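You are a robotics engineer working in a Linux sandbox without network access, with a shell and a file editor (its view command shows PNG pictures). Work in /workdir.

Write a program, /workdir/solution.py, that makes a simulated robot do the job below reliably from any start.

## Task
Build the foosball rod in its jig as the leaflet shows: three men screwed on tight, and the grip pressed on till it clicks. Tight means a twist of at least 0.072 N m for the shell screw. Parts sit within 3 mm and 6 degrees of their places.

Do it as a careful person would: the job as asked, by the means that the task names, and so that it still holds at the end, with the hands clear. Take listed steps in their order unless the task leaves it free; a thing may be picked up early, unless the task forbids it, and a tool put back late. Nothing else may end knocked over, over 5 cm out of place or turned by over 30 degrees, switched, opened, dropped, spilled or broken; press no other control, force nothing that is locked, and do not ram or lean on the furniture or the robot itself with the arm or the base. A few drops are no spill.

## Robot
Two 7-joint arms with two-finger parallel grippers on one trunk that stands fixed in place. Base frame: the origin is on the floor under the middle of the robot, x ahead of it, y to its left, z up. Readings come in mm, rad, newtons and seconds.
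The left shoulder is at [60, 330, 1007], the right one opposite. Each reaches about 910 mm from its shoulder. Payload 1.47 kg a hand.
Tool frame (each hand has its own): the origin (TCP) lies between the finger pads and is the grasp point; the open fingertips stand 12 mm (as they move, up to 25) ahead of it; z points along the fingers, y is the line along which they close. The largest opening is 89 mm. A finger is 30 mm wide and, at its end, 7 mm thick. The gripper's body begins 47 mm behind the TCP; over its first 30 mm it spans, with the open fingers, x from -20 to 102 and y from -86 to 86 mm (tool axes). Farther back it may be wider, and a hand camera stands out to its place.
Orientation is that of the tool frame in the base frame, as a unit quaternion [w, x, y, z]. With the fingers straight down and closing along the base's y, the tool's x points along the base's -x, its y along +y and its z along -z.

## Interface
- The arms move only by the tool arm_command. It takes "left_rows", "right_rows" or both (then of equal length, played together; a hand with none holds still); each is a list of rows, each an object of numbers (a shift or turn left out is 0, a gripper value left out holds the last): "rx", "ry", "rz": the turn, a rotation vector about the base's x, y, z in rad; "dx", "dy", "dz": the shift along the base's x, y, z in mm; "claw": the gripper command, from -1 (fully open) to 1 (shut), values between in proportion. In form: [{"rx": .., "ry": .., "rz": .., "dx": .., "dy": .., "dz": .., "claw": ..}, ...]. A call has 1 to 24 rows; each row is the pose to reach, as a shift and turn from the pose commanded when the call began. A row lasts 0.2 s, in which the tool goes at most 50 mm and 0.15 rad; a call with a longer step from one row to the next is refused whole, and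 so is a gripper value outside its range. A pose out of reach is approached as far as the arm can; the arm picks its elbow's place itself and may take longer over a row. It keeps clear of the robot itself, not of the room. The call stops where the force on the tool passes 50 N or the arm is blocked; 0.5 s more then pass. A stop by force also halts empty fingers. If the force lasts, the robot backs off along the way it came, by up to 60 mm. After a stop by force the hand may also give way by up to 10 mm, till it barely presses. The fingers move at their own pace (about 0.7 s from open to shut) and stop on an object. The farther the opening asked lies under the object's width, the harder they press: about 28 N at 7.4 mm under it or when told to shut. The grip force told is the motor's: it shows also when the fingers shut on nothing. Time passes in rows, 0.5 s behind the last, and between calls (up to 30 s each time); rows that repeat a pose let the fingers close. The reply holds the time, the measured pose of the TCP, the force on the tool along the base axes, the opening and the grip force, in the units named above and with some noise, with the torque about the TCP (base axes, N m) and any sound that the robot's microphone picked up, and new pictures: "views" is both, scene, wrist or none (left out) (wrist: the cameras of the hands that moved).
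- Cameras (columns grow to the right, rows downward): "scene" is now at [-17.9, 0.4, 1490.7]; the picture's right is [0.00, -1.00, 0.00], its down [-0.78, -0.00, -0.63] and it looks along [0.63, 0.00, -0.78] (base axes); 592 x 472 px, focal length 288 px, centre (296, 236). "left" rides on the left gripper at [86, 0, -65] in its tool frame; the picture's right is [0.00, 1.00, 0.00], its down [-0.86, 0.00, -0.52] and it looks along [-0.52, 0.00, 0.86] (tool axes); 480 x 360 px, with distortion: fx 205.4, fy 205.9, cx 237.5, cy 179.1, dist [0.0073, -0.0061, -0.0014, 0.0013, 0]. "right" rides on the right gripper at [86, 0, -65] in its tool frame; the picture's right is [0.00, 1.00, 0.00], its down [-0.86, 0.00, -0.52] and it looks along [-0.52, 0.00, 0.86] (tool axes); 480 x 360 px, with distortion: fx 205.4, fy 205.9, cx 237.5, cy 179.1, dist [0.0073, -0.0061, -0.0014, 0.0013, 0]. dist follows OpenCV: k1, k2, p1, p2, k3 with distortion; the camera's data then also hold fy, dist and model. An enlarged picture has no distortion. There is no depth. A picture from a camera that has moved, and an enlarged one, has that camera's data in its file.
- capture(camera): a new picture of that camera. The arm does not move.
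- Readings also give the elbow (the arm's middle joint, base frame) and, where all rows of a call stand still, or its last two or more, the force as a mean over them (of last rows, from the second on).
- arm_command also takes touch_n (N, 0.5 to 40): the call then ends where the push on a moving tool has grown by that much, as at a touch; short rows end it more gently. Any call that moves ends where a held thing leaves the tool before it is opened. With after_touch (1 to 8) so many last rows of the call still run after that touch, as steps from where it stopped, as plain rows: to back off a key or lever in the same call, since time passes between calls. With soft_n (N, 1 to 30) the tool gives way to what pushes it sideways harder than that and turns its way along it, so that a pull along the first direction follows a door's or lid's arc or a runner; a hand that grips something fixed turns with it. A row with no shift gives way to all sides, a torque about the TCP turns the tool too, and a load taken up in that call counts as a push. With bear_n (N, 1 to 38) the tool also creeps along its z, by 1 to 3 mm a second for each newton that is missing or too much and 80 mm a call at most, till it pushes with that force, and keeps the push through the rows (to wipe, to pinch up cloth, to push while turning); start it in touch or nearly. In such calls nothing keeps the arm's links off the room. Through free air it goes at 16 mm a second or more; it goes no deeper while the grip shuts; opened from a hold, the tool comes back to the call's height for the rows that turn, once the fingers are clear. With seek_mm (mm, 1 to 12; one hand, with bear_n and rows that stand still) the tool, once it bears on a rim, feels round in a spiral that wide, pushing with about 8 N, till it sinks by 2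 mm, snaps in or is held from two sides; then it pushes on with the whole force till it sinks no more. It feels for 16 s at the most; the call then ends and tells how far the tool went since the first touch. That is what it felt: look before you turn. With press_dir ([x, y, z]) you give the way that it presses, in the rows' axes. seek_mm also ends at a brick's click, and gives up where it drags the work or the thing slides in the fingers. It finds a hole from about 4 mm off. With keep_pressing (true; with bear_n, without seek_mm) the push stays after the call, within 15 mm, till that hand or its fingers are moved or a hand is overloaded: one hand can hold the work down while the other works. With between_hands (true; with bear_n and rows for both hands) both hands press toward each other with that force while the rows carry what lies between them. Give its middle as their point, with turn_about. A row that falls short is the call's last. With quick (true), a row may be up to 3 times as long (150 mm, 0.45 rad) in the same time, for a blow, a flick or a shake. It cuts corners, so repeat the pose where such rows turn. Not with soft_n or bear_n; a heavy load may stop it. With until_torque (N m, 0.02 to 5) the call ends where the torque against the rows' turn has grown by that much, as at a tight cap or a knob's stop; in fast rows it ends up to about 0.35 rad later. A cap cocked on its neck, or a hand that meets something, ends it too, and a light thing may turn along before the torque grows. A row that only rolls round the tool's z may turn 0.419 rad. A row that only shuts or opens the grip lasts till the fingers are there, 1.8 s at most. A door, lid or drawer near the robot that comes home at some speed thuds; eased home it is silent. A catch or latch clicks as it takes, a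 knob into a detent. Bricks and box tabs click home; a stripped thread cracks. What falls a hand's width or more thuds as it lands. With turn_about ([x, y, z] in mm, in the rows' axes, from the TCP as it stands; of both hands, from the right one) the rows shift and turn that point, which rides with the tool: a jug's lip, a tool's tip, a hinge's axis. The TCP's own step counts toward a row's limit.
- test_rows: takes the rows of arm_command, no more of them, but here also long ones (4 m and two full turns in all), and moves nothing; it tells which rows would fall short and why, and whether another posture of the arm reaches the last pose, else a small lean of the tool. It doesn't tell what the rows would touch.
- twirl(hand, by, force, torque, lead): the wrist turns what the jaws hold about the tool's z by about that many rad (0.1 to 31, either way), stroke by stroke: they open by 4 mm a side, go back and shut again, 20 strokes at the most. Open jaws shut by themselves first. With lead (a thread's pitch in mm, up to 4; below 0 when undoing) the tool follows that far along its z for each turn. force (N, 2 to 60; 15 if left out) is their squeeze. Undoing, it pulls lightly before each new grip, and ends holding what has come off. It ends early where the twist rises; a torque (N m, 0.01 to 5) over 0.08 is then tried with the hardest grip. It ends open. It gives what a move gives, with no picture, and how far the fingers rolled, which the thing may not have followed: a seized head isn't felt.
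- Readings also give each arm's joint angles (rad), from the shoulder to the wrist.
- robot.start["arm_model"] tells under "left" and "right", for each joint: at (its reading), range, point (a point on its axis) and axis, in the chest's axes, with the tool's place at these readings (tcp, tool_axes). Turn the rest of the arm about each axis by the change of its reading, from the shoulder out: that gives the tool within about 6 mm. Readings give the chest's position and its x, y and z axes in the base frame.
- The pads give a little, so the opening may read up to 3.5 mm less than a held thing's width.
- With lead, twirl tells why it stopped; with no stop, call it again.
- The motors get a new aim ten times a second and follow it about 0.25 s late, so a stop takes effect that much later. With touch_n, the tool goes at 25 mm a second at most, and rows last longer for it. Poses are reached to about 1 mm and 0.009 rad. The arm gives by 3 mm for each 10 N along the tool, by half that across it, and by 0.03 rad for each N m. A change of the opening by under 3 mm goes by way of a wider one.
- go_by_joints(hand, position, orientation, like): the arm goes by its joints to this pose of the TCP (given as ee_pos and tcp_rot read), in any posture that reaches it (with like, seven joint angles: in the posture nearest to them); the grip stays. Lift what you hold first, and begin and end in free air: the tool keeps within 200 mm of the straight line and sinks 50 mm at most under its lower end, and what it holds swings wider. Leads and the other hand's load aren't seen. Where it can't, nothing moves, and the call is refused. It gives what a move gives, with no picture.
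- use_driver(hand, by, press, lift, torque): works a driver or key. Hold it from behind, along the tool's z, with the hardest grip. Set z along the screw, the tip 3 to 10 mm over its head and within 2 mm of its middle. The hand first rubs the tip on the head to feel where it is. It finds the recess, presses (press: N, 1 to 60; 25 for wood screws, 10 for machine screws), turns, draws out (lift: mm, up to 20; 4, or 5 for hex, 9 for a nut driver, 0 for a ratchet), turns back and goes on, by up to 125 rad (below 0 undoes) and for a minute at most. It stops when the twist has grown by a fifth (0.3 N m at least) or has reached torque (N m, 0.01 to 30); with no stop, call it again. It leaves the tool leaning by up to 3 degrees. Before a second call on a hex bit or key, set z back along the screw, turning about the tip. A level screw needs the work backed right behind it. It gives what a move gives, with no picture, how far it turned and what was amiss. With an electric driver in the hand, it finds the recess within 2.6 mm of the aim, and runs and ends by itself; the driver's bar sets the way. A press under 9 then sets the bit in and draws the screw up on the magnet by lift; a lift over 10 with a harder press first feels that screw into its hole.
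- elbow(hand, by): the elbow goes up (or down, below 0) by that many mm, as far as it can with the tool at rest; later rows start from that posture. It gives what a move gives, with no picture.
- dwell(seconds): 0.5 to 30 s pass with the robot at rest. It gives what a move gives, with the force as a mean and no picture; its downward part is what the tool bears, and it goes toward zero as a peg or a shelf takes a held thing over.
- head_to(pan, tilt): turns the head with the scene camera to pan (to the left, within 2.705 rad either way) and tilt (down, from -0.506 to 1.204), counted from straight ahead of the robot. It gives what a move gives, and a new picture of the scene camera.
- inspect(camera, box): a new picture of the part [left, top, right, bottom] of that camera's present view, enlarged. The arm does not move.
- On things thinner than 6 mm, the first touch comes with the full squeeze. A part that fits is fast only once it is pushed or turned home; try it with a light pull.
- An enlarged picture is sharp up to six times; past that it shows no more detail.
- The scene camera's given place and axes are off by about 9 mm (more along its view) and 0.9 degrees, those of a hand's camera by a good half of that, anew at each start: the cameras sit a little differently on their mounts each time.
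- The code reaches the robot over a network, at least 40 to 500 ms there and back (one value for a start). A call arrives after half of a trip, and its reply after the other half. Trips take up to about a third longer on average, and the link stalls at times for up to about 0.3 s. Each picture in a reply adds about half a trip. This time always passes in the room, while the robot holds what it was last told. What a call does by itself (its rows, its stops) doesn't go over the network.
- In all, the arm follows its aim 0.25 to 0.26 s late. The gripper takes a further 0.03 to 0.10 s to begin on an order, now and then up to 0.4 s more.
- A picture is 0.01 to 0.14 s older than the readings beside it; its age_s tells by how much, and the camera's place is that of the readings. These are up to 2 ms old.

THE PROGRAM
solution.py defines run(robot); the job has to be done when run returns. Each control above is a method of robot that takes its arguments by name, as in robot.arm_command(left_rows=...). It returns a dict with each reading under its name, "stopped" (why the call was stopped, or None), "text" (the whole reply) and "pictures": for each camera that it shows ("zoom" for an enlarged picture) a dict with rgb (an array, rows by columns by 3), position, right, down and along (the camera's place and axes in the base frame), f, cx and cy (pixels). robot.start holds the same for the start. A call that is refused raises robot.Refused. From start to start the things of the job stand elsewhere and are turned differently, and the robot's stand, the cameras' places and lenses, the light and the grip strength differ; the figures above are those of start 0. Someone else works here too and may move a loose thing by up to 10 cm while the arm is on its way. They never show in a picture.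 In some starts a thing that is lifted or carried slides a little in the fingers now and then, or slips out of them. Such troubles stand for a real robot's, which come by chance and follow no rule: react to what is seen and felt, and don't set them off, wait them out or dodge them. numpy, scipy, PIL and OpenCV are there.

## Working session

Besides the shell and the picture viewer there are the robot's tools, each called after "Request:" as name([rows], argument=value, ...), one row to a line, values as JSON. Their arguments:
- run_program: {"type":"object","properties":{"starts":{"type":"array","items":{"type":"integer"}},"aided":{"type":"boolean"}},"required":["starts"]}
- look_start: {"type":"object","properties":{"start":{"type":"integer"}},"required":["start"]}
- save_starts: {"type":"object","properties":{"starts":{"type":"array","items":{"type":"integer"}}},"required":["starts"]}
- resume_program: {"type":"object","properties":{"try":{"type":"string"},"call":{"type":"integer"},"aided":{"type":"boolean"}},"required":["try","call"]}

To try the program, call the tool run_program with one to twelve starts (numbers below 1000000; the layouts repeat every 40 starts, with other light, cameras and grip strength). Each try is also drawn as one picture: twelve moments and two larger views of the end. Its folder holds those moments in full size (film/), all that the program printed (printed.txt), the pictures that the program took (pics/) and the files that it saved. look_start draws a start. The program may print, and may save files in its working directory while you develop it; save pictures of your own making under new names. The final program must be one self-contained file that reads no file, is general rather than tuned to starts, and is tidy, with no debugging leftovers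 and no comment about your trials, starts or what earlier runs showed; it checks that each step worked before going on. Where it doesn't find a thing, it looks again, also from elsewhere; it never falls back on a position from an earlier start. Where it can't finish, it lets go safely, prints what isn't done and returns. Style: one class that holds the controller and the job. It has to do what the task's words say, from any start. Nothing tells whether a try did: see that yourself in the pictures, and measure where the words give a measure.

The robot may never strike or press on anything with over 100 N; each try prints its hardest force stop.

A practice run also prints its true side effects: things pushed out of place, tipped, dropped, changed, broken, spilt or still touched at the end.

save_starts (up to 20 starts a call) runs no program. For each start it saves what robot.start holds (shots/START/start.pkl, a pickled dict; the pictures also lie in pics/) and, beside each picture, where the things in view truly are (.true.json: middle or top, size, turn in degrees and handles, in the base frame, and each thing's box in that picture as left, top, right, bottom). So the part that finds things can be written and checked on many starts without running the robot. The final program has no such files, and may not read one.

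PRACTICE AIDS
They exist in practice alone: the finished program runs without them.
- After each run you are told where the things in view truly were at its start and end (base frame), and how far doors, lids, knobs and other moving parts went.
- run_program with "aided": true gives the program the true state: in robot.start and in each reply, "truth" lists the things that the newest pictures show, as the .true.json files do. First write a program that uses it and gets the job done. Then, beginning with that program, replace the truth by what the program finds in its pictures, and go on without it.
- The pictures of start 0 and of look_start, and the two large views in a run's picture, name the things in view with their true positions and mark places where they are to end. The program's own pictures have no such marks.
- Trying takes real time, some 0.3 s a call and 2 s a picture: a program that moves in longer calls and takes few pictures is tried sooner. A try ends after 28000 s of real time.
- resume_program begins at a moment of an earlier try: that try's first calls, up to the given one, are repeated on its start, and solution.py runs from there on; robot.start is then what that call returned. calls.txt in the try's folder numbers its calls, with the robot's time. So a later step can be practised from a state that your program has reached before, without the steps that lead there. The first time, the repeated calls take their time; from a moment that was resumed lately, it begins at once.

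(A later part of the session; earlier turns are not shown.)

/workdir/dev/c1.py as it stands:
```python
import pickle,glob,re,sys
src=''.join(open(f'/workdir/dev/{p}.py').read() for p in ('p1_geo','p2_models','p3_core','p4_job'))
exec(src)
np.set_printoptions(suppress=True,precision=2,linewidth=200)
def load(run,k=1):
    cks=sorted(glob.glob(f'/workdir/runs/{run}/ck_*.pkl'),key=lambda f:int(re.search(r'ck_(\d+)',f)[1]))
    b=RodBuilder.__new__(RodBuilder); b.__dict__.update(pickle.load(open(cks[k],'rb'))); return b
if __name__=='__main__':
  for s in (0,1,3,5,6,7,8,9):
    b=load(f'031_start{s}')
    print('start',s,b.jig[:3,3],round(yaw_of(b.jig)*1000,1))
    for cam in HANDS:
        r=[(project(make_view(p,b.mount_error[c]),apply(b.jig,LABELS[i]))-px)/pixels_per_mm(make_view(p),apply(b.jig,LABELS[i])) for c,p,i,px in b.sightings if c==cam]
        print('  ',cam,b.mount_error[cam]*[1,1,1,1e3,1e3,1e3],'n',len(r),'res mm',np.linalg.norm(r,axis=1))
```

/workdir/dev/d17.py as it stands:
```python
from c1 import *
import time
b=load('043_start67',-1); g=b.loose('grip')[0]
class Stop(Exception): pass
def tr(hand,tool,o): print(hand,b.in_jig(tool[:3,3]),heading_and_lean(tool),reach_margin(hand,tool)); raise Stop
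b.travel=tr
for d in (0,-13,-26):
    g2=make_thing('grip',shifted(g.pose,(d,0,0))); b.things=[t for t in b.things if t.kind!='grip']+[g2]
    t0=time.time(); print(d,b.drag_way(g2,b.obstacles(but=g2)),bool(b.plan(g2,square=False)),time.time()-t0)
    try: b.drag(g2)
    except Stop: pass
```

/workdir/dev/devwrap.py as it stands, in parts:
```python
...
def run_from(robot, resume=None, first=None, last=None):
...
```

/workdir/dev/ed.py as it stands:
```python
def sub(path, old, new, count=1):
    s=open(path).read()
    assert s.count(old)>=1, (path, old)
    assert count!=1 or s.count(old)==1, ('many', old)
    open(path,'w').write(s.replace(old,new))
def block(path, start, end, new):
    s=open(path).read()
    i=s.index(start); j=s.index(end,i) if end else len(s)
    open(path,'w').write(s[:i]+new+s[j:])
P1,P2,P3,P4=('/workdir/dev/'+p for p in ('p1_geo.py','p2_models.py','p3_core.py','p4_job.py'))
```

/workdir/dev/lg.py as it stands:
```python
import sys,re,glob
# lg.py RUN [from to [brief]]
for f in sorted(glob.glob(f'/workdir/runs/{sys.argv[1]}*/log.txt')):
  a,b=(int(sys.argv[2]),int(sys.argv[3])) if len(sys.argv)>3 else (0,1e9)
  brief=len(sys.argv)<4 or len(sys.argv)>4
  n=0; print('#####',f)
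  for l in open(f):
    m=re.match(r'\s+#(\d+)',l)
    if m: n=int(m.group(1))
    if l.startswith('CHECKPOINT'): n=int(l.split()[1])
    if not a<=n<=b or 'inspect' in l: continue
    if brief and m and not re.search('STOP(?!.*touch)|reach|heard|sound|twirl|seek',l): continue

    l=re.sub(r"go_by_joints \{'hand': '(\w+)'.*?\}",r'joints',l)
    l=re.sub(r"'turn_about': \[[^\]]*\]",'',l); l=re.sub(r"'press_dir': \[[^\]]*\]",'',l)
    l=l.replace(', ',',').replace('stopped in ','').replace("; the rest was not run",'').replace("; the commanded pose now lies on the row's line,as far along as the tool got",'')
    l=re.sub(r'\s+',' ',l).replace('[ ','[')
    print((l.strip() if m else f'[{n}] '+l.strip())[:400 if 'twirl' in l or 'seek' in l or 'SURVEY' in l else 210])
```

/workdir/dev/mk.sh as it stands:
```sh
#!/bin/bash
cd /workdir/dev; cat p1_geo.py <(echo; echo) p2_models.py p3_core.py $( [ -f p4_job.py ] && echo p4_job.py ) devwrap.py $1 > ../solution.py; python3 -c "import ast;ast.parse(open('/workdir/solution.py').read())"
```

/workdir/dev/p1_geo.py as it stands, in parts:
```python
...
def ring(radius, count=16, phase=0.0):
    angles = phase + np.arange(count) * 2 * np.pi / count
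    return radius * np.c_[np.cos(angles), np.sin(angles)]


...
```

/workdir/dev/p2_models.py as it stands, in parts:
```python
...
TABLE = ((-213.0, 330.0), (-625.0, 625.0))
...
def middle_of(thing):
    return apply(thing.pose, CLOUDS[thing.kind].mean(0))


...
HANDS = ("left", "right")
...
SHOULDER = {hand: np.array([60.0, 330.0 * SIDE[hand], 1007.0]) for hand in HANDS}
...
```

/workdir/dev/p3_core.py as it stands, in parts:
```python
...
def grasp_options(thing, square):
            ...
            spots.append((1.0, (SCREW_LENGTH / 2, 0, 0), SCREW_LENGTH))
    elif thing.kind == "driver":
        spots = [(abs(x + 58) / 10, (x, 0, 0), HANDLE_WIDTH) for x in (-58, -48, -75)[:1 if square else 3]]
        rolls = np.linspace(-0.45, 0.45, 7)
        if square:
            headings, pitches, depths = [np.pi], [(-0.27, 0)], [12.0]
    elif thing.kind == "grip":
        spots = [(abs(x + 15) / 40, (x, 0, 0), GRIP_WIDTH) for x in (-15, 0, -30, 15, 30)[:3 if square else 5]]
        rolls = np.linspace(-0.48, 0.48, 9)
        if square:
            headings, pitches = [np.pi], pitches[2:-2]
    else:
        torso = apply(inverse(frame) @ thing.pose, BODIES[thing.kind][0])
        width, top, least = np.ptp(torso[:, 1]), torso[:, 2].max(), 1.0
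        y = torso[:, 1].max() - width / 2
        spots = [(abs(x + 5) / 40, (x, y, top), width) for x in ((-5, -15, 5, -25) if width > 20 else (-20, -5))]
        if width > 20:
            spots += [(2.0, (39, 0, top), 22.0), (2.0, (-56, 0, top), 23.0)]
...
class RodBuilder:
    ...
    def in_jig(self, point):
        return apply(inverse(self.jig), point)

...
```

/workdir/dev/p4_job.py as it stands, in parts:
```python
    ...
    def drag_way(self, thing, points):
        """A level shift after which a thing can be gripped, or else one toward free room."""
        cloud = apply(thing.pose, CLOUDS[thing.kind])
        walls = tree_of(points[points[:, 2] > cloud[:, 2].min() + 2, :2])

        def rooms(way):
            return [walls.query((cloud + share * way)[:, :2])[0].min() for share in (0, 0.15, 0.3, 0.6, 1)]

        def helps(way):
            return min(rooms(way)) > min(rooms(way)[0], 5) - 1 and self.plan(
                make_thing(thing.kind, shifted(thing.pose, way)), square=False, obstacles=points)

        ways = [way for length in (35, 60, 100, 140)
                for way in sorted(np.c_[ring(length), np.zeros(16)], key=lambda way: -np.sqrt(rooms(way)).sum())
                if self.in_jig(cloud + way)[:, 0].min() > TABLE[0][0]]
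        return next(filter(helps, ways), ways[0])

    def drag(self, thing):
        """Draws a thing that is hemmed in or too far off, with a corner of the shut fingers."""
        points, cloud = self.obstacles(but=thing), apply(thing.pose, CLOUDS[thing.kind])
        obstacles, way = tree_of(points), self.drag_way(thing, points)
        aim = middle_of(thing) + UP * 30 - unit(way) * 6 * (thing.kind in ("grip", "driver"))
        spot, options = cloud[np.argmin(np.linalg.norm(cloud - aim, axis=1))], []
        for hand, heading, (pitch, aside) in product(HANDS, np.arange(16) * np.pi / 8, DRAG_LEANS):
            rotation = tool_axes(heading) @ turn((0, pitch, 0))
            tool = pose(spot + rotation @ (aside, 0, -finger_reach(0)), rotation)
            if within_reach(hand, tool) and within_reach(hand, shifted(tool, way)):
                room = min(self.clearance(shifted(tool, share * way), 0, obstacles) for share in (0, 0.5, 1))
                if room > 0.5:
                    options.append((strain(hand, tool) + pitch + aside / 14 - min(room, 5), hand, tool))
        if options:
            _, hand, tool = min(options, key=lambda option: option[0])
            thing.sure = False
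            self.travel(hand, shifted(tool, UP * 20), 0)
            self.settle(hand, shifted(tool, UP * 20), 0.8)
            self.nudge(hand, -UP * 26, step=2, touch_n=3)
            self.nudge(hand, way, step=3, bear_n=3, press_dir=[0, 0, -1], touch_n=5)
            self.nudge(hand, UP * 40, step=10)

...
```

```bash
cd /workdir/dev; python3 - <<'E'
from ed import *
sub(P3,'        rolls = np.linspace(-0.48, 0.48, 9)\n','        rolls, least, lift = np.linspace(-0.44, 0.44, 9), 3.0, 1.1\n')
block(P4,'        ways = [way for length in','    def drag(self','''        def cost(way):
            distance = min(np.linalg.norm((middle_of(thing) + way - SHOULDER[hand])[:2]) for hand in HANDS)
            return max(distance - 720, 0) / 4 - np.sqrt(rooms(way)).sum()

        ways = [way for length in (20, 35, 60, 100) for way in sorted(np.c_[ring(length), np.zeros(16)], key=cost)
                if self.in_jig(cloud + way)[:, 0].min() > TABLE[0][0]]
        return next(filter(helps, ways), ways[0])

''')
E
python3 d17.py; cat > x20.py <<'E'
def run(robot):
    run_from(robot, resume=('043_start67', 740), first='the grip')
E
./mk.sh x20.py
```

```text
0 [-18.48   7.65   0.  ] False 0.7040250301361084
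right [ 191.96 -255.94   60.87] (np.float64(-0.3926990816987248), array([-0.27, -0.65,  0.  ])) 16.53383911548076
-13 [-7.65 18.48  0.  ] True 0.6945960521697998
right [ 177.45 -261.29   61.24] (np.float64(0.0), array([ 0. , -0.6,  0. ])) 27.009681474009994
-26 [ 7.65 18.48  0.  ] True 0.6908538341522217
right [ 163.02 -261.75   61.34] (np.float64(0.0), array([ 0. , -0.5,  0. ])) 24.905841455735413
```

Request:
resume_program(try="043_start67", call=740)

```text
start 67: the program ran to its end; ended at 1900 s after 134 calls; force stops 0; side effects: none; picture: runs/044_start67/film.png
truly, at the start (base frame, mm): foosball man back shell middle [572.0, 211.0, 749.0], turned -88.0 degrees; foosball man front shell middle [711.0, -407.0, 746.0], turned -74.0 degrees; foosball man back shell middle [587.0, 269.0, 749.0], turned -86.0 degrees; foosball man front shell middle [564.0, -436.0, 746.0], turned -51.0 degrees; foosball man back shell middle [629.0, 395.0, 749.0], turned 177.0 degrees; foosball man front shell middle [722.0, -585.0, 746.0], turned -1.0 degrees; spare foosball rod middle [814.0, -80.0, 760.0], turned 180.0 degrees; shell screw middle [496.0, 148.0, 753.0], turned 106.0 degrees; shell screw middle [512.0, 62.0, 753.0], turned -93.0 degrees; shell screw middle [563.0, 99.0, 753.0], turned 80.0 degrees; rod grip middle [885.0, -336.0, 756.0], turned -14.0 degrees; cross screwdriver middle [534.0, -208.0, 755.0], turned 81.0 degrees
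truly, at the end (base frame, mm): foosball man back shell middle [675.0, -80.0, 767.0], turned -90.0 degrees; foosball man front shell middle [675.0, -270.0, 777.0], turned -90.0 degrees; foosball man back shell middle [675.0, 110.0, 767.0], turned -90.0 degrees; foosball man front shell middle [675.0, -80.0, 777.0], turned -91.0 degrees; foosball man back shell middle [675.0, -270.0, 767.0], turned -90.0 degrees; foosball man front shell middle [675.0, 111.0, 777.0], turned -90.0 degrees; spare foosball rod middle [692.0, -80.0, 771.0], turned 180.0 degrees; shell screw middle [674.0, -80.0, 775.0], turned 28.0 degrees; shell screw middle [674.0, 110.0, 775.0], turned -171.0 degrees; rod grip middle [915.0, -285.0, 756.0], turned 20.0 degrees
the grip: the grip could not be gripped where it lay
the grip: the fingers did not get the grip
the grip: the fingers did not get the grip
the grip: the grip slipped out of the right hand
the grip: the grip could not be gripped where it lay
the grip: the grip could not be gripped where it lay
the grip: the grip could not be gripped where it lay
Not done: the grip
```

```bash
cd /workdir; python3 dev/lg.py 044 740 840 | grep -vE "joints|SURVEY|BORE|MOUTH" | cut -c1-175 | head -70
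```

```text
##### /workdir/runs/044_start67/log.txt
[740] CHECKPOINT 740 == the grip (real 1413 s)
#741 t1663 rx3 [524.2,-267.3,878.5] F[0.4,-0.3,0.1] T[0.02,-0.04,-0.03] w41.8 g0.0
#743 t1670 rx5 [824.9,-448.1,798.7] F[0.3,-0.2,0.3] T[0.0,0.0,0.0] w45.0 g0.0
[744] FIT grip 0.92 moved [0.37 1.04 0.27] [1 1 8] in jig [192.1 -255.8 -2.2]
#745 t1672 rx3 [824.8,-448.9,870.5] F[-0.1,-0.9,0.4] T[0.02,0.0,0.05] w45.0 g0.0
#747 t1680 rx4 [813.3,-219.2,799.6] F[0.4,-0.9,0.2] T[0.0,-0.01,-0.04] w45.0 g0.1
[748] FIT grip 0.86 moved [0.09 -0.11 0.22] [0 -2 -2] in jig [192. -255.9 -2. ]
[748] DRAG grip [192. -256. -2.]
#749 t1683 rx4 [813.9,-220.0,900.5] F[0.0,0.5,0.3] T[-0.01,0.01,0.03] w45.0 g0.0
#751 t1688 rx5 [884.9,-336.4,819.9] F[1.3,-0.3,-0.1] T[0.0,0.03,-0.02] w0.0 g21.8
#752 t1691 {'touch_n': 3} rx14 [885.7,-335.7,799.6] F[0.1,0.2,0.5] T[-0.01,-0.01,-0.03] w0.0 g22.1 q[0.01,1.18,0.02,0.95,-0.67,0.44,0.93] STOP:row 14 (right hand): touch
#753 t1694 {'bear_n': 3,,'touch_n': 5} rx7 [867.0,-327.6,799.8] F[0.2,0.4,2.8] T[-0.01,-0.03,0.01] w0.0 g21.1 q[0.04,1.08,-0.04,1.12,-0.71,0.37,1.02]
#754 t1696 rx5 [866.6,-328.3,837.6] F[-0.6,0.1,0.1] T[-0.01,0.05,0.01] w0.0 g21.7
[754] TROUBLE the grip: the grip could not be gripped where it lay
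#755 t1697 rx2 [866.1,-328.3,871.5] F[-0.4,0.3,-0.7] T[-0.01,-0.08,-0.02] w0.0 g22.0
#762 t1708 rx2 [829.9,-325.5,870.2] F[-0.2,0.6,-0.6] T[-0.01,-0.03,0.01] w44.6 g0.1
#764 t1710 rx2 [828.7,-326.6,869.0] F[-0.5,-0.3,0.7] T[0.0,-0.02,0.02] w44.6 g0.0
#766 t1712 rx2 [829.5,-326.2,870.6] F[0.2,0.2,-0.8] T[-0.02,-0.02,0.01] w44.6 g0.1
[767] SEARCH grip at [170. -247. 0.] score 1.99 share 1.0 found [174.6 -247.5 -1.8] x [-0.11 0.99 0.01] zz 0.99 1s
[767] SEARCH grip at [175. -247. -2.] score 1.99 share 1.0 found [174.6 -247.5 -1.9] x [-0.11 0.99 0.01] zz 0.99 1s
#769 t1718 rx4 [808.0,-441.0,798.4] F[0.9,0.7,-0.6] T[0.01,0.01,-0.02] w44.6 g0.1
[770] FIT grip 0.93 moved [0.39 0.29 -0.12] [0 2 8] in jig [174.1 -247.1 -2.1]
[770] PICK grip right 6.4 at [174. -247. -2.] to [70. -330. -2.]
#771 t1721 rx4 [807.4,-441.2,893.4] F[0.0,0.2,-0.4] T[0.01,-0.03,0.0] w44.6 g0.1
#773 t1728 rx5 [855.0,-298.6,824.9] F[-0.4,0.2,0.0] T[0.06,0.0,-0.01] w44.6 g0.1
[774] FIT grip 0.74 moved [-0.7 0.48 0.14] [1 0 4] in jig [173.7 -247.9 -2. ]
#775 t1729 rx2 [847.3,-300.2,791.2] F[-0.4,0.2,-0.8] T[0.0,-0.01,0.01] w44.6 g0.1
#776 t1731 {'touch_n': 4} rx4 [856.0,-299.2,776.8] F[0.2,-0.1,0.2] T[0.0,-0.03,-0.02] w44.6 g0.0
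#777 t1732 rx2 [854.7,-298.1,774.9] F[0.0,0.1,0.7] T[0.01,-0.02,0.01] w44.6 g0.0
#778 t1734 rx2 [854.9,-299.3,774.7] F[-0.2,0.2,0.0] T[0.0,0.01,-0.04] w44.6 g0.1
#779 t1735 rx1 [854.9,-299.2,774.9] F[-0.7,0.2,0.5] T[0.03,0.01,0.02] w34.1 g27.0
[779] TROUBLE the grip: the fingers did not get the grip
#780 t1736 rx1 [854.9,-299.2,774.8] F[-0.3,-0.3,0.3] T[0.02,0.0,-0.02] w42.0 g0.0
#781 t1738 rx5 [854.9,-299.2,819.7] F[-0.2,0.8,0.0] T[0.0,0.0,0.01] w42.0 g0.1
#782 t1740 rx3 [844.5,-299.5,904.9] F[0.3,0.7,0.6] T[0.0,-0.01,-0.01] w42.0 g0.1
#789 t1750 rx2 [829.9,-334.7,869.8] F[0.0,-0.1,0.0] T[-0.02,-0.01,-0.02] w44.7 g0.1
#791 t1751 rx2 [830.9,-335.7,869.6] F[0.4,-0.5,-0.8] T[-0.03,-0.01,0.01] w44.7 g0.0
#793 t1753 rx2 [829.8,-335.4,869.8] F[-0.8,-0.1,0.3] T[0.01,0.05,0.01] w44.7 g0.0
[794] SEARCH grip at [171. -256. 0.] score 1.99 share 1.0 found [174.4 -247.6 -1.8] x [-0.12 0.99 0.01] zz 0.99 1s
[794] SEARCH grip at [174. -248. -2.] score 1.99 share 0.99 found [174.4 -247.6 -1.8] x [-0.12 0.99 0.01] zz 0.99 1s
#796 t1760 rx4 [808.6,-442.1,797.5] F[-1.0,0.5,0.0] T[-0.01,-0.01,0.01] w44.7 g0.1
[797] FIT grip 0.94 moved [0.45 0.17 -0.12] [0 2 8] in jig [174.1 -247.1 -2. ]
[797] PICK grip right 7.5 at [174. -247. -2.] to [70. -330. -2.]
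#798 t1763 rx4 [808.5,-441.3,895.5] F[-0.7,0.2,-0.1] T[-0.02,0.04,0.02] w44.7 g0.1
#800 t1768 rx5 [855.6,-298.5,824.1] F[0.0,0.4,0.4] T[0.0,-0.02,0.02] w44.7 g0.0
[801] FIT grip 0.80 moved [0.74 -0.05 0.12] [1 1 -4] in jig [174.1 -246.4 -1.9]
#802 t1769 rx2 [848.1,-299.0,791.1] F[-0.6,0.4,0.6] T[-0.01,0.01,-0.02] w44.7 g0.0
#803 t1771 {'touch_n': 4} rx4 [855.3,-296.6,776.5] F[0.0,-0.4,-0.1] T[-0.01,0.0,0.0] w44.7 g0.1
#804 t1772 rx2 [855.2,-296.9,776.0] F[-1.0,0.4,-0.6] T[0.02,0.0,0.01] w44.7 g0.0
#805 t1773 rx2 [855.9,-297.4,774.9] F[0.2,0.2,0.5] T[0.01,-0.01,0.01] w44.7 g0.2
#806 t1775 rx1 [856.0,-297.3,775.1] F[0.2,0.3,0.6] T[0.06,0.01,0.01] w34.3 g26.4
[806] TROUBLE the grip: the fingers did not get the grip
#807 t1776 rx1 [856.0,-297.4,775.0] F[0.7,-0.3,-0.2] T[-0.02,-0.03,0.01] w42.2 g0.1
#808 t1778 rx5 [854.9,-297.1,819.0] F[0.3,0.1,-0.1] T[0.03,0.0,-0.01] w42.2 g0.1
#809 t1779 rx3 [845.9,-298.3,908.3] F[0.0,0.5,0.2] T[0.04,0.04,0.01] w42.2 g0.0
#816 t1790 rx2 [831.0,-332.9,870.7] F[0.1,0.3,0.5] T[0.02,-0.01,-0.02] w44.7 g0.1
#818 t1792 rx2 [830.2,-332.1,869.2] F[0.1,0.6,0.3] T[-0.01,0.01,-0.02] w44.7 g0.2
#820 t1794 rx2 [830.6,-333.1,870.2] F[0.2,0.0,-0.4] T[0.01,0.0,-0.02] w44.7 g0.1
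[821] SEARCH grip at [171. -253. 0.] score 1.99 share 0.99 found [175.4 -247.6 -1.7] x [-0.11 0.99 0.01] zz 0.99 1s
[821] SEARCH grip at [175. -248. -2.] score 1.99 share 0.99 found [175.4 -247.6 -1.7] x [-0.11 0.99 0.01] zz 0.99 1s
#823 t1801 rx4 [808.2,-440.8,797.8] F[0.3,0.6,0.0] T[-0.01,0.0,0.0] w44.7 g0.0
[824] FIT grip 0.93 moved [0.18 0.38 -0.11] [0 1 8] in jig [174.9 -247.5 -1.9]
[824] PICK grip right 10.3 at [175. -247. -2.] to [70. -330. -2.]
#825 t1804 rx4 [808.0,-441.0,896.0] F[-0.1,0.7,-0.7] T[0.02,-0.06,-0.06] w44.7 g0.0
#827 t1811 rx5 [856.5,-299.1,824.1] F[0.5,0.4,-0.7] T[0.03,-0.04,0.0] w44.7 g0.0
[828] FIT grip 0.69 moved [-0.67 -0.12 0.1 ] [1 0 4] in jig [175.1 -248.2 -1.8]
#829 t1812 rx2 [849.2,-300.5,792.3] F[0.5,-0.3,0.0] T[0.01,0.01,0.0] w44.7 g0.1
#830 t1814 {'touch_n': 4} rx4 [856.2,-299.6,776.6] F[-0.1,0.5,0.0] T[0.04,0.02,-0.01] w44.7 g0.1
#831 t1815 rx2 [855.8,-299.4,775.0] F[0.4,0.6,0.6] T[-0.03,0.03,-0.01] w44.7 g0.0
```

```bash
cd /workdir; ls dev | head -100; wc -l dev/p*.py; python3 dev/lg.py 044 825 880 | cut -c1-220 | tail -70
```

```text
a1.py
a2.py
a3.py
a4.py
a5.py
a6.py
a7.py
a8.py
bak
base.py
c1.py
cal26.pkl
cases.pkl
d0.py
d1.py
d10.py
d11.py
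d12.py
d13.py
d14.py
d15.py
d16.py
d17.py
d18.py
d19.py
d2.py
d20.py
d3.py
d4.py
d5.py
d6.py
d7.out
d7.py
d8.py
d9.py
devwrap.py
e1.py
e10.py
e11.py
e12.py
e13.py
e14.py
e15.py
e16.py
e2.py
e3.py
e4.py
e5.py
e6.py
e7.py
e8.py
e9.py
ed.py
f1.py
f2.py
f3.py
fx_00.png
fx_01.png
fx_02.png
fx_03.png
fx_04.png
fx_05.png
fx_06.png
fx_07.png
fx_08.png
fx_09.png
fx_10.png
fx_11.png
fx_12.png
fx_13.png
fx_14.png
fx_15.png
geo.py
k2.py
k3.py
kin.py
lay.py
lg.py
m.png
m1.png
mk.sh
mkfinal.sh
mont.py
n1.py
n2.py
o1.py
o2.py
o3.py
o4.py
o5.py
off.py
p1_geo.py
p2_models.py
p3_core.py
p4_job.py
pk.py
r1.py
s1.py
s10.py
s11.py
   391 dev/p1_geo.py
   546 dev/p2_models.py
   437 dev/p3_core.py
   860 dev/p4_job.py
    12 dev/pk.py
  2246 total
##### /workdir/runs/044_start67/log.txt
#825 t1804 rx4 [808.0,-441.0,896.0] F[-0.1,0.7,-0.7] T[0.02,-0.06,-0.06] w44.7 g0.0
#826 t1809 joints rx0 [847.0,-298.1,906.4] F[-0.2,-0.2,0.7] T[0.01,-0.01,0.0] w44.7 g0.1
#827 t1811 rx5 [856.5,-299.1,824.1] F[0.5,0.4,-0.7] T[0.03,-0.04,0.0] w44.7 g0.0
[828] FIT grip 0.69 moved [-0.67 -0.12 0.1 ] [1 0 4] in jig [175.1 -248.2 -1.8]
#829 t1812 rx2 [849.2,-300.5,792.3] F[0.5,-0.3,0.0] T[0.01,0.01,0.0] w44.7 g0.1
#830 t1814 {'touch_n': 4} rx4 [856.2,-299.6,776.6] F[-0.1,0.5,0.0] T[0.04,0.02,-0.01] w44.7 g0.1
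#831 t1815 rx2 [855.8,-299.4,775.0] F[0.4,0.6,0.6] T[-0.03,0.03,-0.01] w44.7 g0.0
#832 t1817 rx2 [857.0,-298.4,774.1] F[0.3,0.0,0.0] T[0.0,-0.01,0.0] w44.7 g0.1
#833 t1818 rx2 [857.1,-299.5,775.3] F[-0.4,-0.4,0.3] T[0.01,0.03,0.01] w44.7 g0.0
#834 t1819 rx1 [857.1,-299.4,775.3] F[-0.7,0.5,0.6] T[0.0,-0.03,0.02] w33.6 g27.1
#835 t1821 rx3 [856.8,-299.5,800.4] F[-0.2,-0.7,-0.8] T[0.05,-0.01,0.01] w33.6 g26.7
#836 t1823 rx3 [854.3,-299.3,863.1] F[-0.4,-0.4,-0.1] T[0.05,-0.01,0.0] w0.0 g21.2 STOP:row 3 (right hand): the held thing left the tool; the commanded pose is now the measured one
[836] TROUBLE the grip: the grip slipped out of the right hand
#837 t1824 rx2 [854.5,-299.5,863.5] F[0.9,0.4,0.2] T[-0.02,0.0,0.02] w0.0 g20.8 STOP:row 1 (right hand): the held thing left the tool; the commanded pose is now the measured one
#838 t1825 rx2 [847.6,-300.1,904.6] F[-0.2,0.1,1.0] T[-0.01,0.01,0.04] w0.0 g21.3
#839 t1828 joints rx0 [299.5,-560.0,1060.1] F[0.0,-0.1,0.5] T[-0.01,0.0,0.0] w0.0 g21.1
#844 t1834 joints rx0 [851.3,-256.5,907.2] F[0.1,0.6,0.6] T[0.01,-0.03,0.01] w0.0 g20.3
#845 t1836 rx3 [851.5,-258.2,856.5] F[0.4,0.8,-0.3] T[-0.03,-0.01,-0.01] w44.9 g0.1
#847 t1837 rx2 [851.5,-256.8,858.1] F[0.0,0.1,-0.2] T[0.01,0.01,0.01] w44.9 g0.1
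#849 t1841 rx10 [854.4,-305.6,857.9] F[0.1,-0.2,0.4] T[0.02,-0.02,0.03] w44.9 g0.0 q[-0.54,1.12,0.8,1.27,-0.58,0.34,-0.3]
[850] SEARCH grip at [215. -198. -0.] score 1.96 share 0.99 found [222.3 -205. -0.9] x [-0.34 0.94 0.02] zz 0.99 1s
[850] SEARCH grip at [222. -205. -1.] score 1.96 share 0.99 found [222.3 -205. -0.9] x [-0.34 0.94 0.02] zz 0.99 1s
[850] SURVEY [('driver',-165,-165,1.0),('grip',222,-205,0.99)] 7529
#851 t1844 rx2 [854.3,-304.3,906.6] F[0.4,-0.3,-0.4] T[0.02,-0.01,0.05] w44.9 g0.1
#852 t1847 joints rx0 [839.4,-185.2,905.1] F[0.8,-0.6,0.9] T[0.01,0.0,0.0] w44.9 g0.0
#853 t1849 rx5 [838.4,-185.2,821.1] F[0.1,-0.3,0.1] T[-0.01,0.03,0.01] w44.9 g0.1
[854] FIT grip 0.94 moved [0.46 0.37 -0.03] [0 1 0] in jig [221.7 -204.7 -0.9]
[854] BORE 0.8 [-0.34 0.94 0.02] 0.39
[854] MOUTH toward [-0.34 0.94 0.02]
[854] DRAG grip [222. -205. -1.]
[854] TROUBLE the grip: the grip could not be gripped where it lay
#855 t1858 rx3 [839.3,-185.3,905.9] F[-0.5,0.0,-0.7] T[-0.03,0.0,0.01] w44.9 g0.0
#856 t1860 joints rx0 [300.3,-559.8,1059.9] F[0.8,0.8,0.7] T[0.03,0.03,-0.01] w44.9 g0.0
[860] SURVEY [('driver',-165,-165,1.0),('grip',222,-205,0.99)] 7529
#861 t1867 joints rx0 [838.9,-184.1,904.7] F[0.0,-0.2,1.2] T[-0.01,-0.02,0.01] w44.4 g0.2
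#862 t1869 rx5 [838.1,-185.3,822.0] F[-0.1,0.7,-0.1] T[-0.04,0.02,0.0] w44.8 g0.2
[863] FIT grip 0.96 moved [-0.05 -0.29 0.02] [0 2 0] in jig [222. -204.7 -0.9]
[863] BORE 0.77 [-0.34 0.94 0.02] 0.38
[863] MOUTH toward [-0.34 0.94 0.02]
[863] DRAG grip [222. -205. -1.]
[863] TROUBLE the grip: the grip could not be gripped where it lay
#864 t1876 rx3 [838.4,-186.5,904.8] F[0.2,0.4,0.7] T[0.02,0.02,0.01] w44.8 g0.0
#865 t1879 joints rx0 [299.5,-560.0,1060.5] F[-0.2,0.1,0.4] T[-0.01,0.0,0.01] w44.8 g0.0
[869] SURVEY [('driver',-165,-165,1.0),('grip',222,-205,0.99)] 7529
#870 t1886 joints rx0 [839.3,-185.8,904.9] F[-1.1,-0.3,0.7] T[0.0,0.02,0.01] w44.8 g0.2
#871 t1889 rx5 [838.7,-182.7,822.0] F[0.0,0.6,-0.2] T[-0.02,0.0,0.03] w44.8 g0.0
[872] FIT grip 0.95 moved [0.34 0.06 0. ] [0 1 -1] in jig [221.8 -204.4 -0.9]
[872] BORE 0.74 [-0.34 0.94 0.02] 0.39
[872] MOUTH toward [-0.34 0.94 0.02]
[872] DRAG grip [222. -204. -1.]
[872] TROUBLE the grip: the grip could not be gripped where it lay
#873 t1897 rx3 [837.6,-183.1,904.2] F[0.2,0.1,-0.1] T[-0.02,-0.02,0.02] w44.8 g0.1
#874 t1900 joints rx0 [300.2,-559.5,1060.2] F[-0.5,-0.3,-0.2] T[-0.02,-0.02,0.02] w44.8 g0.0
[874] TROUBLE Not done: the grip
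```

```bash
cd /workdir; cat dev/p1_geo.py
```

```text
"""Builds the foosball rod: back shells, rod, front shells, screws, grip.

Lengths are in mm, angles in rad. A pose is a 4 x 4 matrix in the base frame.
"""
from functools import lru_cache, partial
from itertools import chain, islice, product
from types import SimpleNamespace as Record

import cv2
import numpy as np
from numpy.lib.stride_tricks import sliding_window_view
from scipy.optimize import least_squares
from scipy.spatial import ConvexHull, cKDTree
from scipy.spatial.transform import Rotation

# ------------------------------------------------------------------ geometry

UP = np.array([0.0, 0.0, 1.0])


def turn(vector):
    return cv2.Rodrigues(np.array(vector, float))[0]


def turn_vector(matrix):
    return Rotation.from_matrix(matrix).as_rotvec()


def pose(position=(0, 0, 0), rotation=np.eye(3)):
    matrix = np.eye(4)
    matrix[:3, :3], matrix[:3, 3] = rotation, position
    return matrix


def flat(position, yaw):
    return pose(position, turn(UP * yaw))


def shifted(matrix, shift):
    return pose(matrix[:3, 3] + shift, matrix[:3, :3])


def inverse(matrix):
    return pose(-matrix[:3, :3].T @ matrix[:3, 3], matrix[:3, :3].T)


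def apply(matrix, points):
    return np.asarray(points, float) @ matrix[:3, :3].T + matrix[:3, 3]


def yaw_of(matrix):
    return np.arctan2(matrix[1, 0], matrix[0, 0])


def unit(vector):
    return np.asarray(vector, float) / max(np.linalg.norm(vector), 1e-9)


def wrap(angle):
    return (angle + np.pi) % (2 * np.pi) - np.pi


def swing(a, b):
    """The smallest turn, as a vector, that takes direction a to direction b."""
    axis = np.array([a[1] * b[2] - a[2] * b[1], a[2] * b[0] - a[0] * b[2], a[0] * b[1] - a[1] * b[0]])
    return unit(axis) * np.arctan2(np.linalg.norm(axis), np.dot(a, b))


def tool_axes(heading, lean=(0, 0, 0)):
    """Fingers down, the camera's side toward heading, then leaned by a turn."""
    return turn(lean) @ turn(UP * heading) @ np.diag([1.0, -1.0, -1.0])


def heading_and_lean(rotation):
    lean = swing(-UP, rotation[:3, 2])
    return yaw_of(turn(-lean) @ rotation[:3, :3]), lean


def gap(a, b):
    """How far two poses lie apart; a turn counts as at an arm of 100 mm."""
    return np.linalg.norm(np.r_[a[:3, 3] - b[:3, 3], 100 * turn_vector(a[:3, :3] @ b[:3, :3].T)])


def corners(x, y, z):
    return np.array([(a, b, c) for a in x for b in y for c in z], float)


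def grown(body, margin):
    """A convex body made wider in plan."""
    return (body[:, None] + corners((-margin, margin), (-margin, margin), [0])).reshape(-1, 3)


def ring(radius, count=16, phase=0.0):
    angles = phase + np.arange(count) * 2 * np.pi / count
    return radius * np.c_[np.cos(angles), np.sin(angles)]


def lathe(profile, count=16, phase=0.0):
    """Points of a body round the x axis, from pairs of (x, radius)."""
    return np.vstack([np.c_[np.full(count, x), ring(r, count, phase)] for x, r in profile])


# ------------------------------------------------------------------- cameras

def make_view(picture, mount_error=np.zeros(6)):
    """A picture with its camera, the camera's mounting error taken out."""
    axes = np.array([picture["right"], picture["down"], picture["along"]]).T
    axes = Rotation.from_matrix(axes).as_matrix()
    return Record(
        picture=picture, rgb=picture["rgb"], hidden=[],
        position=np.array(picture["position"], float) + axes @ mount_error[:3],
        axes=axes @ turn(mount_error[3:]),
        f=np.array([picture["f"], picture.get("fy", picture["f"])]),
        centre=np.array([picture["cx"], picture["cy"]]) - 0.5,
        dist=np.array(picture.get("dist", np.zeros(5)), float))


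def distortion(view, xy):
    k1, k2, p1, p2, _ = view.dist
    x, y = xy[..., 0], xy[..., 1]
    r2 = np.minimum(x * x + y * y, 3.0)
    radial = k1 * r2 + k2 * r2 * r2
    return np.stack([x * radial + 2 * p1 * x * y + p2 * (r2 + 2 * x * x),
                     y * radial + p1 * (r2 + 2 * y * y) + 2 * p2 * x * y], -1)


def project(view, points):
    local = (np.asarray(points, float) - view.position) @ view.axes
    xy = local[..., :2] / np.maximum(local[..., 2:], 1.0)
    if view.dist.any():
        xy = xy + distortion(view, xy)
    return xy * view.f + view.centre


def ray(view, pixel):
    seen = xy = (np.asarray(pixel, float) - view.centre) / view.f
    for _ in range(3):
        xy = seen - distortion(view, xy)
    return np.concatenate([xy, np.ones_like(xy[..., :1])], -1) @ view.axes.T


def at_height(view, pixel, z):
    direction = ray(view, pixel)
    return view.position + direction * ((z - view.position[2]) / direction[..., 2:])


def in_picture(view, pixels, margin=2):
    size = np.array(view.rgb.shape[1::-1])
    return np.all((pixels >= margin) & (pixels <= size - 1 - margin), -1)


def pixels_per_mm(view, point):
    return view.f[0] / max((np.asarray(point) - view.position) @ view.axes[:, 2], 1.0)


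def sample(image, pixels):
    pixels = np.clip(pixels, -1e4, 1e4).astype(np.float32)
    return cv2.remap(image, pixels[..., 0], pixels[..., 1], cv2.INTER_LINEAR,
                     borderMode=cv2.BORDER_REPLICATE)


def plan_grid(frame, half, step):
    """Points on a frame's xy plane: x grows with the columns, y with the rows."""
    x, y = (np.arange(-round(h / step), round(h / step) + 1) * step for h in half)
    x, y = np.meshgrid(x, y)
    return apply(frame, np.stack([x, y, np.zeros_like(x)], -1))


def plan_picture(views, grid):
    """The views' colours on a grid of points, and where any view sees them."""
    colours = np.zeros(grid.shape, np.float32)
    seen = np.zeros(grid.shape[:2], bool)
    for view in views:
        pixels = project(view, grid)
        shown = in_picture(view, pixels, 0) & ~seen
        if view.hidden:
            shown &= sample(silhouette(view, view.hidden), pixels) == 0
        colours[shown] = sample(view.rgb, pixels)[shown]
        seen |= shown
    return colours, seen


def in_front(view, body):
    """The part of a convex body that lies well in front of the camera."""
    depth = (body - view.position) @ view.axes[:, 2] - 30
    far, near = body[depth > 0, None], body[depth <= 0]
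    share = depth[depth > 0, None] / (depth[depth > 0, None] - depth[depth <= 0])
    return np.vstack([far[:, 0], (far + share[..., None] * (near - far)).reshape(-1, 3)])


def silhouette(view, bodies):
    """The pixels that convex bodies cover."""
    mask = np.zeros(view.rgb.shape[:2], np.uint8)
    for body in bodies:
        pixels = project(view, in_front(view, body))
        if len(pixels):
            cv2.fillConvexPoly(mask, cv2.convexHull(np.round(pixels * 8).astype(np.int32)), 255, shift=3)
    return mask


def disc(radius):
    return cv2.getStructuringElement(cv2.MORPH_ELLIPSE, (round(radius) * 2 + 1,) * 2)


def middle_scale(view, z):
    """Pixels per mm in the middle of a picture of a level surface."""
    return pixels_per_mm(view, at_height(view, np.array(view.rgb.shape[1::-1]) / 2, z))


def redness(rgb):
    """High on the red plastic, also under glare; near zero on wood, steel and table."""
    rgb = rgb.astype(np.float32)
    return rgb[..., 0] - 2 * rgb[..., 1] + rgb[..., 2]


def colours_of(rgb):
    return 60 * np.log(rgb.astype(np.float32) + 30)


def tints_of(rgb):
    """The colours with most of their brightness taken out, so that shadow and glare count little."""
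    colours = 60 * np.log(rgb.astype(np.float32) + 10)
    return colours - 0.85 * colours.mean(-1, keepdims=True)


def whiteness(rgb):
    """High on steel and paper, low on all that is coloured or dark; on a logarithmic scale."""
    return 60 * np.log(rgb.min(-1).astype(np.float32) + 15)


def red_map(rgb, scale):
    """1 on the red parts, their stripes and holes included; 0 elsewhere."""
    red, green, blue = np.moveaxis(rgb.astype(np.float32), 2, 0)
    image = np.clip(redness(rgb) / (0.12 * red + 8) - 0.6, 0, 1) * (green - blue < 0.22 * red)
    return cv2.morphologyEx(cv2.morphologyEx(image, cv2.MORPH_OPEN, disc(0.8 * scale)), cv2.MORPH_CLOSE, disc(4.5 * scale))


def steel_map(rgb, scale):
    """1 on narrow things that are greyer than the wood, plastic or table round them; 0 elsewhere."""
    rgb = cv2.GaussianBlur(rgb.astype(np.float32), (0, 0), 0.5 * scale) + 8
    tint = np.log(rgb[..., 2] / rgb[..., 0])
    warm, cool = (cv2.morphologyEx(tint, way, disc(6.5 * scale)) for way in (cv2.MORPH_OPEN, cv2.MORPH_CLOSE))
    greyer = np.maximum((tint - warm) / np.maximum(-warm, 0.5) * (warm < -0.35),
                        (cool - tint) / np.maximum(cool, 0.5) * (cool > 0.1))
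    return np.clip(4 * greyer - 0.6, 0, 1) * (tint < 0.35) * (tint > -0.9)


def orange_map(rgb, scale):
    """1 on the orange ends of the screwdriver's handle; 0 elsewhere."""
    rgb = cv2.GaussianBlur(rgb.astype(np.float32), (0, 0), 0.7 * scale)
    red, green, blue = np.moveaxis(rgb, 2, 0)
    orange = (red > 1.55 * green) & (green - blue > 0.21 * red) & (red > 0.8 * np.median(rgb.max(2)))
    orange = cv2.morphologyEx(orange.astype(np.float32), cv2.MORPH_OPEN, disc(2 * scale))
    return cv2.morphologyEx(orange, cv2.MORPH_CLOSE, disc(4 * scale))


def rubber_map(rgb, scale):
    """1 on the dark grey between the orange ends of the screwdriver's handle; 0 elsewhere."""
    near = cv2.distanceTransform((orange_map(rgb, scale) == 0).astype(np.uint8), cv2.DIST_L2, 3) < 50 * scale
    rgb = cv2.GaussianBlur(rgb.astype(np.float32), (0, 0), 0.7 * scale)
    red, _, blue = np.moveaxis(rgb, 2, 0)
    grey = near & (red < 2 * blue + 8) & (blue < 1.2 * red + 2) & (red < 1.3 * np.median(rgb.max(2)))
    grey = cv2.morphologyEx(grey.astype(np.float32), cv2.MORPH_OPEN, disc(2 * scale))
    return cv2.morphologyEx(grey, cv2.MORPH_CLOSE, disc(4 * scale))


def peak_offset(before, at, after):
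    return 0.5 * (before - after) / np.minimum(before - 2 * at + after, -1e-6)


# --------------------------------------------------------------- outline fit

def edge_points(solid, pixels, spacing):
    """Points along a closed chain of corners, with their outward normals."""
    points, normals = [], []
    middle = pixels.mean(0)
    for i in range(len(solid)):
        j = (i + 1) % len(solid)
        along = pixels[j] - pixels[i]
        length = np.linalg.norm(along)
        if length < 0.3 * spacing:
            continue
        normal = np.array([along[1], -along[0]]) / length
        normal *= np.sign(normal @ (pixels[i] - middle))
        count = int(min(max(1, round(length / spacing)), 80))
        share = (np.arange(count)[:, None] + 0.5) / count
        points.append(solid[i] + share * (solid[j] - solid[i]))
        normals.append(np.tile(normal, (count, 1)))
    if not points:
        return np.zeros((0, 3)), np.zeros((0, 2))
    return np.vstack(points), np.vstack(normals)


def depth_inside(hull, pixels):
    """How far each pixel lies inside a convex polygon (below 0 outside)."""
    along = np.roll(hull, -1, 0) - hull
    normals = np.c_[along[:, 1], -along[:, 0]]
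    normals /= np.maximum(np.linalg.norm(normals, axis=1, keepdims=True), 1e-9)
    normals *= np.sign(((hull - hull.mean(0)) * normals).sum(1, keepdims=True))
    return ((hull * normals).sum(1) - pixels @ normals.T).min(1)


def outline(view, model, place):
    """The model's visible border points (its own frame) and their normals in the picture."""
    scale = pixels_per_mm(view, place[:3, 3])
    spacing = max(model.spacing * scale, 2.0)
    hulls = []
    for part in model.parts + model.covers:
        pixels = project(view, apply(place, part))
        order = cv2.convexHull(pixels.astype(np.float32), returnPoints=False)[:, 0]
        hulls.append((part[order], pixels[order]))
    points, normals = [], []
    for i, (solid, hull) in enumerate(hulls[:len(model.parts)]):
        found, normal = edge_points(solid, hull, spacing)
        pixels = project(view, apply(place, found))
        keep = model.real(found)
        for j, (_, other) in enumerate(hulls):
            if j != i and len(other) > 2:
                keep &= depth_inside(other, pixels + normal * 0.8 * scale) < -0.3 * scale
        points.append(found[keep])
        normals.append(normal[keep])
    for mark in model.marks:
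        if (view.position - apply(place, mark[0])) @ place[:3, 2] > 0:
            found, normal = edge_points(mark, project(view, apply(place, mark)), spacing / 2)
            points.append(found)
            normals.append(-normal)
    points, normals = np.vstack(points), np.vstack(normals)
    pixels = project(view, apply(place, points))
    keep = in_picture(view, pixels, 3)
    if view.hidden and len(points):
        keep &= sample(silhouette(view, view.hidden), pixels[None])[0] == 0
    return points[keep], normals[keep]


def find_edges(image, pixels, normals, reach, least):
    """Along each normal: the offset of the steepest fall of the image, and whether it is clear."""
    steps = np.arange(-int(reach) - 2, int(reach) + 3, dtype=float)
    profiles = sample(image, pixels[:, None] + steps[None, :, None] * normals[:, None])
    fall = (profiles[:, :-2] - profiles[:, 2:]).reshape(len(pixels), len(steps) - 2, -1)
    fall = fall[..., 0] if fall.shape[2] == 1 else np.linalg.norm(fall, axis=2)
    steps = steps[1:-1]
    best = 1 + np.argmax((fall * (1 - 0.4 * np.abs(steps) / steps[-1]))[:, 1:-1], 1)
    before, at, after = (fall[np.arange(len(best)), best + k] for k in (-1, 0, 1))
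    clear = (at > least) & (at >= 0.9 * np.maximum(before, after))
    return steps[best] + np.clip(peak_offset(before, at, after), -1, 1), clear


def fit_outline(views, model, guess, freedom, reaches=(4, 2, 1, 0.7)):
    """Fits a model's pose to its borders in the views.

    freedom is the guess's uncertainty along and about the model's own axes.
    Gives the pose and the share of the border that was found where it belongs.
    """
    images = [cv2.GaussianBlur(model.channel(view.rgb), (0, 0), 1.0) for view in views]
    freedom, change = np.asarray(freedom, float), np.zeros(6)

    def placed(values):
        return guess @ pose(values[:3] * freedom[:3], turn(values[3:] * freedom[3:]))

    share = 0.0
    for reach in reaches:
        place, matches, total = placed(change), [], 0
        for view, image in zip(views, images):
            points, normals = outline(view, model, place)
            if not len(points):
                continue
            scale = pixels_per_mm(view, place[:3, 3])
            pixels = project(view, apply(place, points))
            offsets, clear = find_edges(image, pixels, normals, max(reach * scale, 2), model.contrast)
            targets = pixels + offsets[:, None] * normals
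            matches.append((view, points[clear], normals[clear], targets[clear], scale))
            total += len(points)
        if sum(len(match[1]) for match in matches) < 10:
            return place, 0.0

        def misses(values):
            return np.concatenate([
                ((project(view, apply(placed(values), points)) - targets) * normals).sum(1) / scale
                for view, points, normals, targets, scale in matches])

        for _ in range(4):
            miss = misses(change)
            slope = np.array([(misses(change + 1e-3 * e) - miss) / 1e-3 for e in np.eye(6)]).T
            weight = 1 / (1 + (miss / (0.25 * reach)) ** 2) / 0.4 ** 2
            change -= np.linalg.solve(slope.T @ (slope * weight[:, None]) + np.eye(6),
                                      slope.T @ (miss * weight) + change)
        grain = max(1 / match[4] for match in matches)
        share = np.sum(np.abs(misses(change)) < model.slack + 0.5 * grain) / total
    return placed(change), share
```

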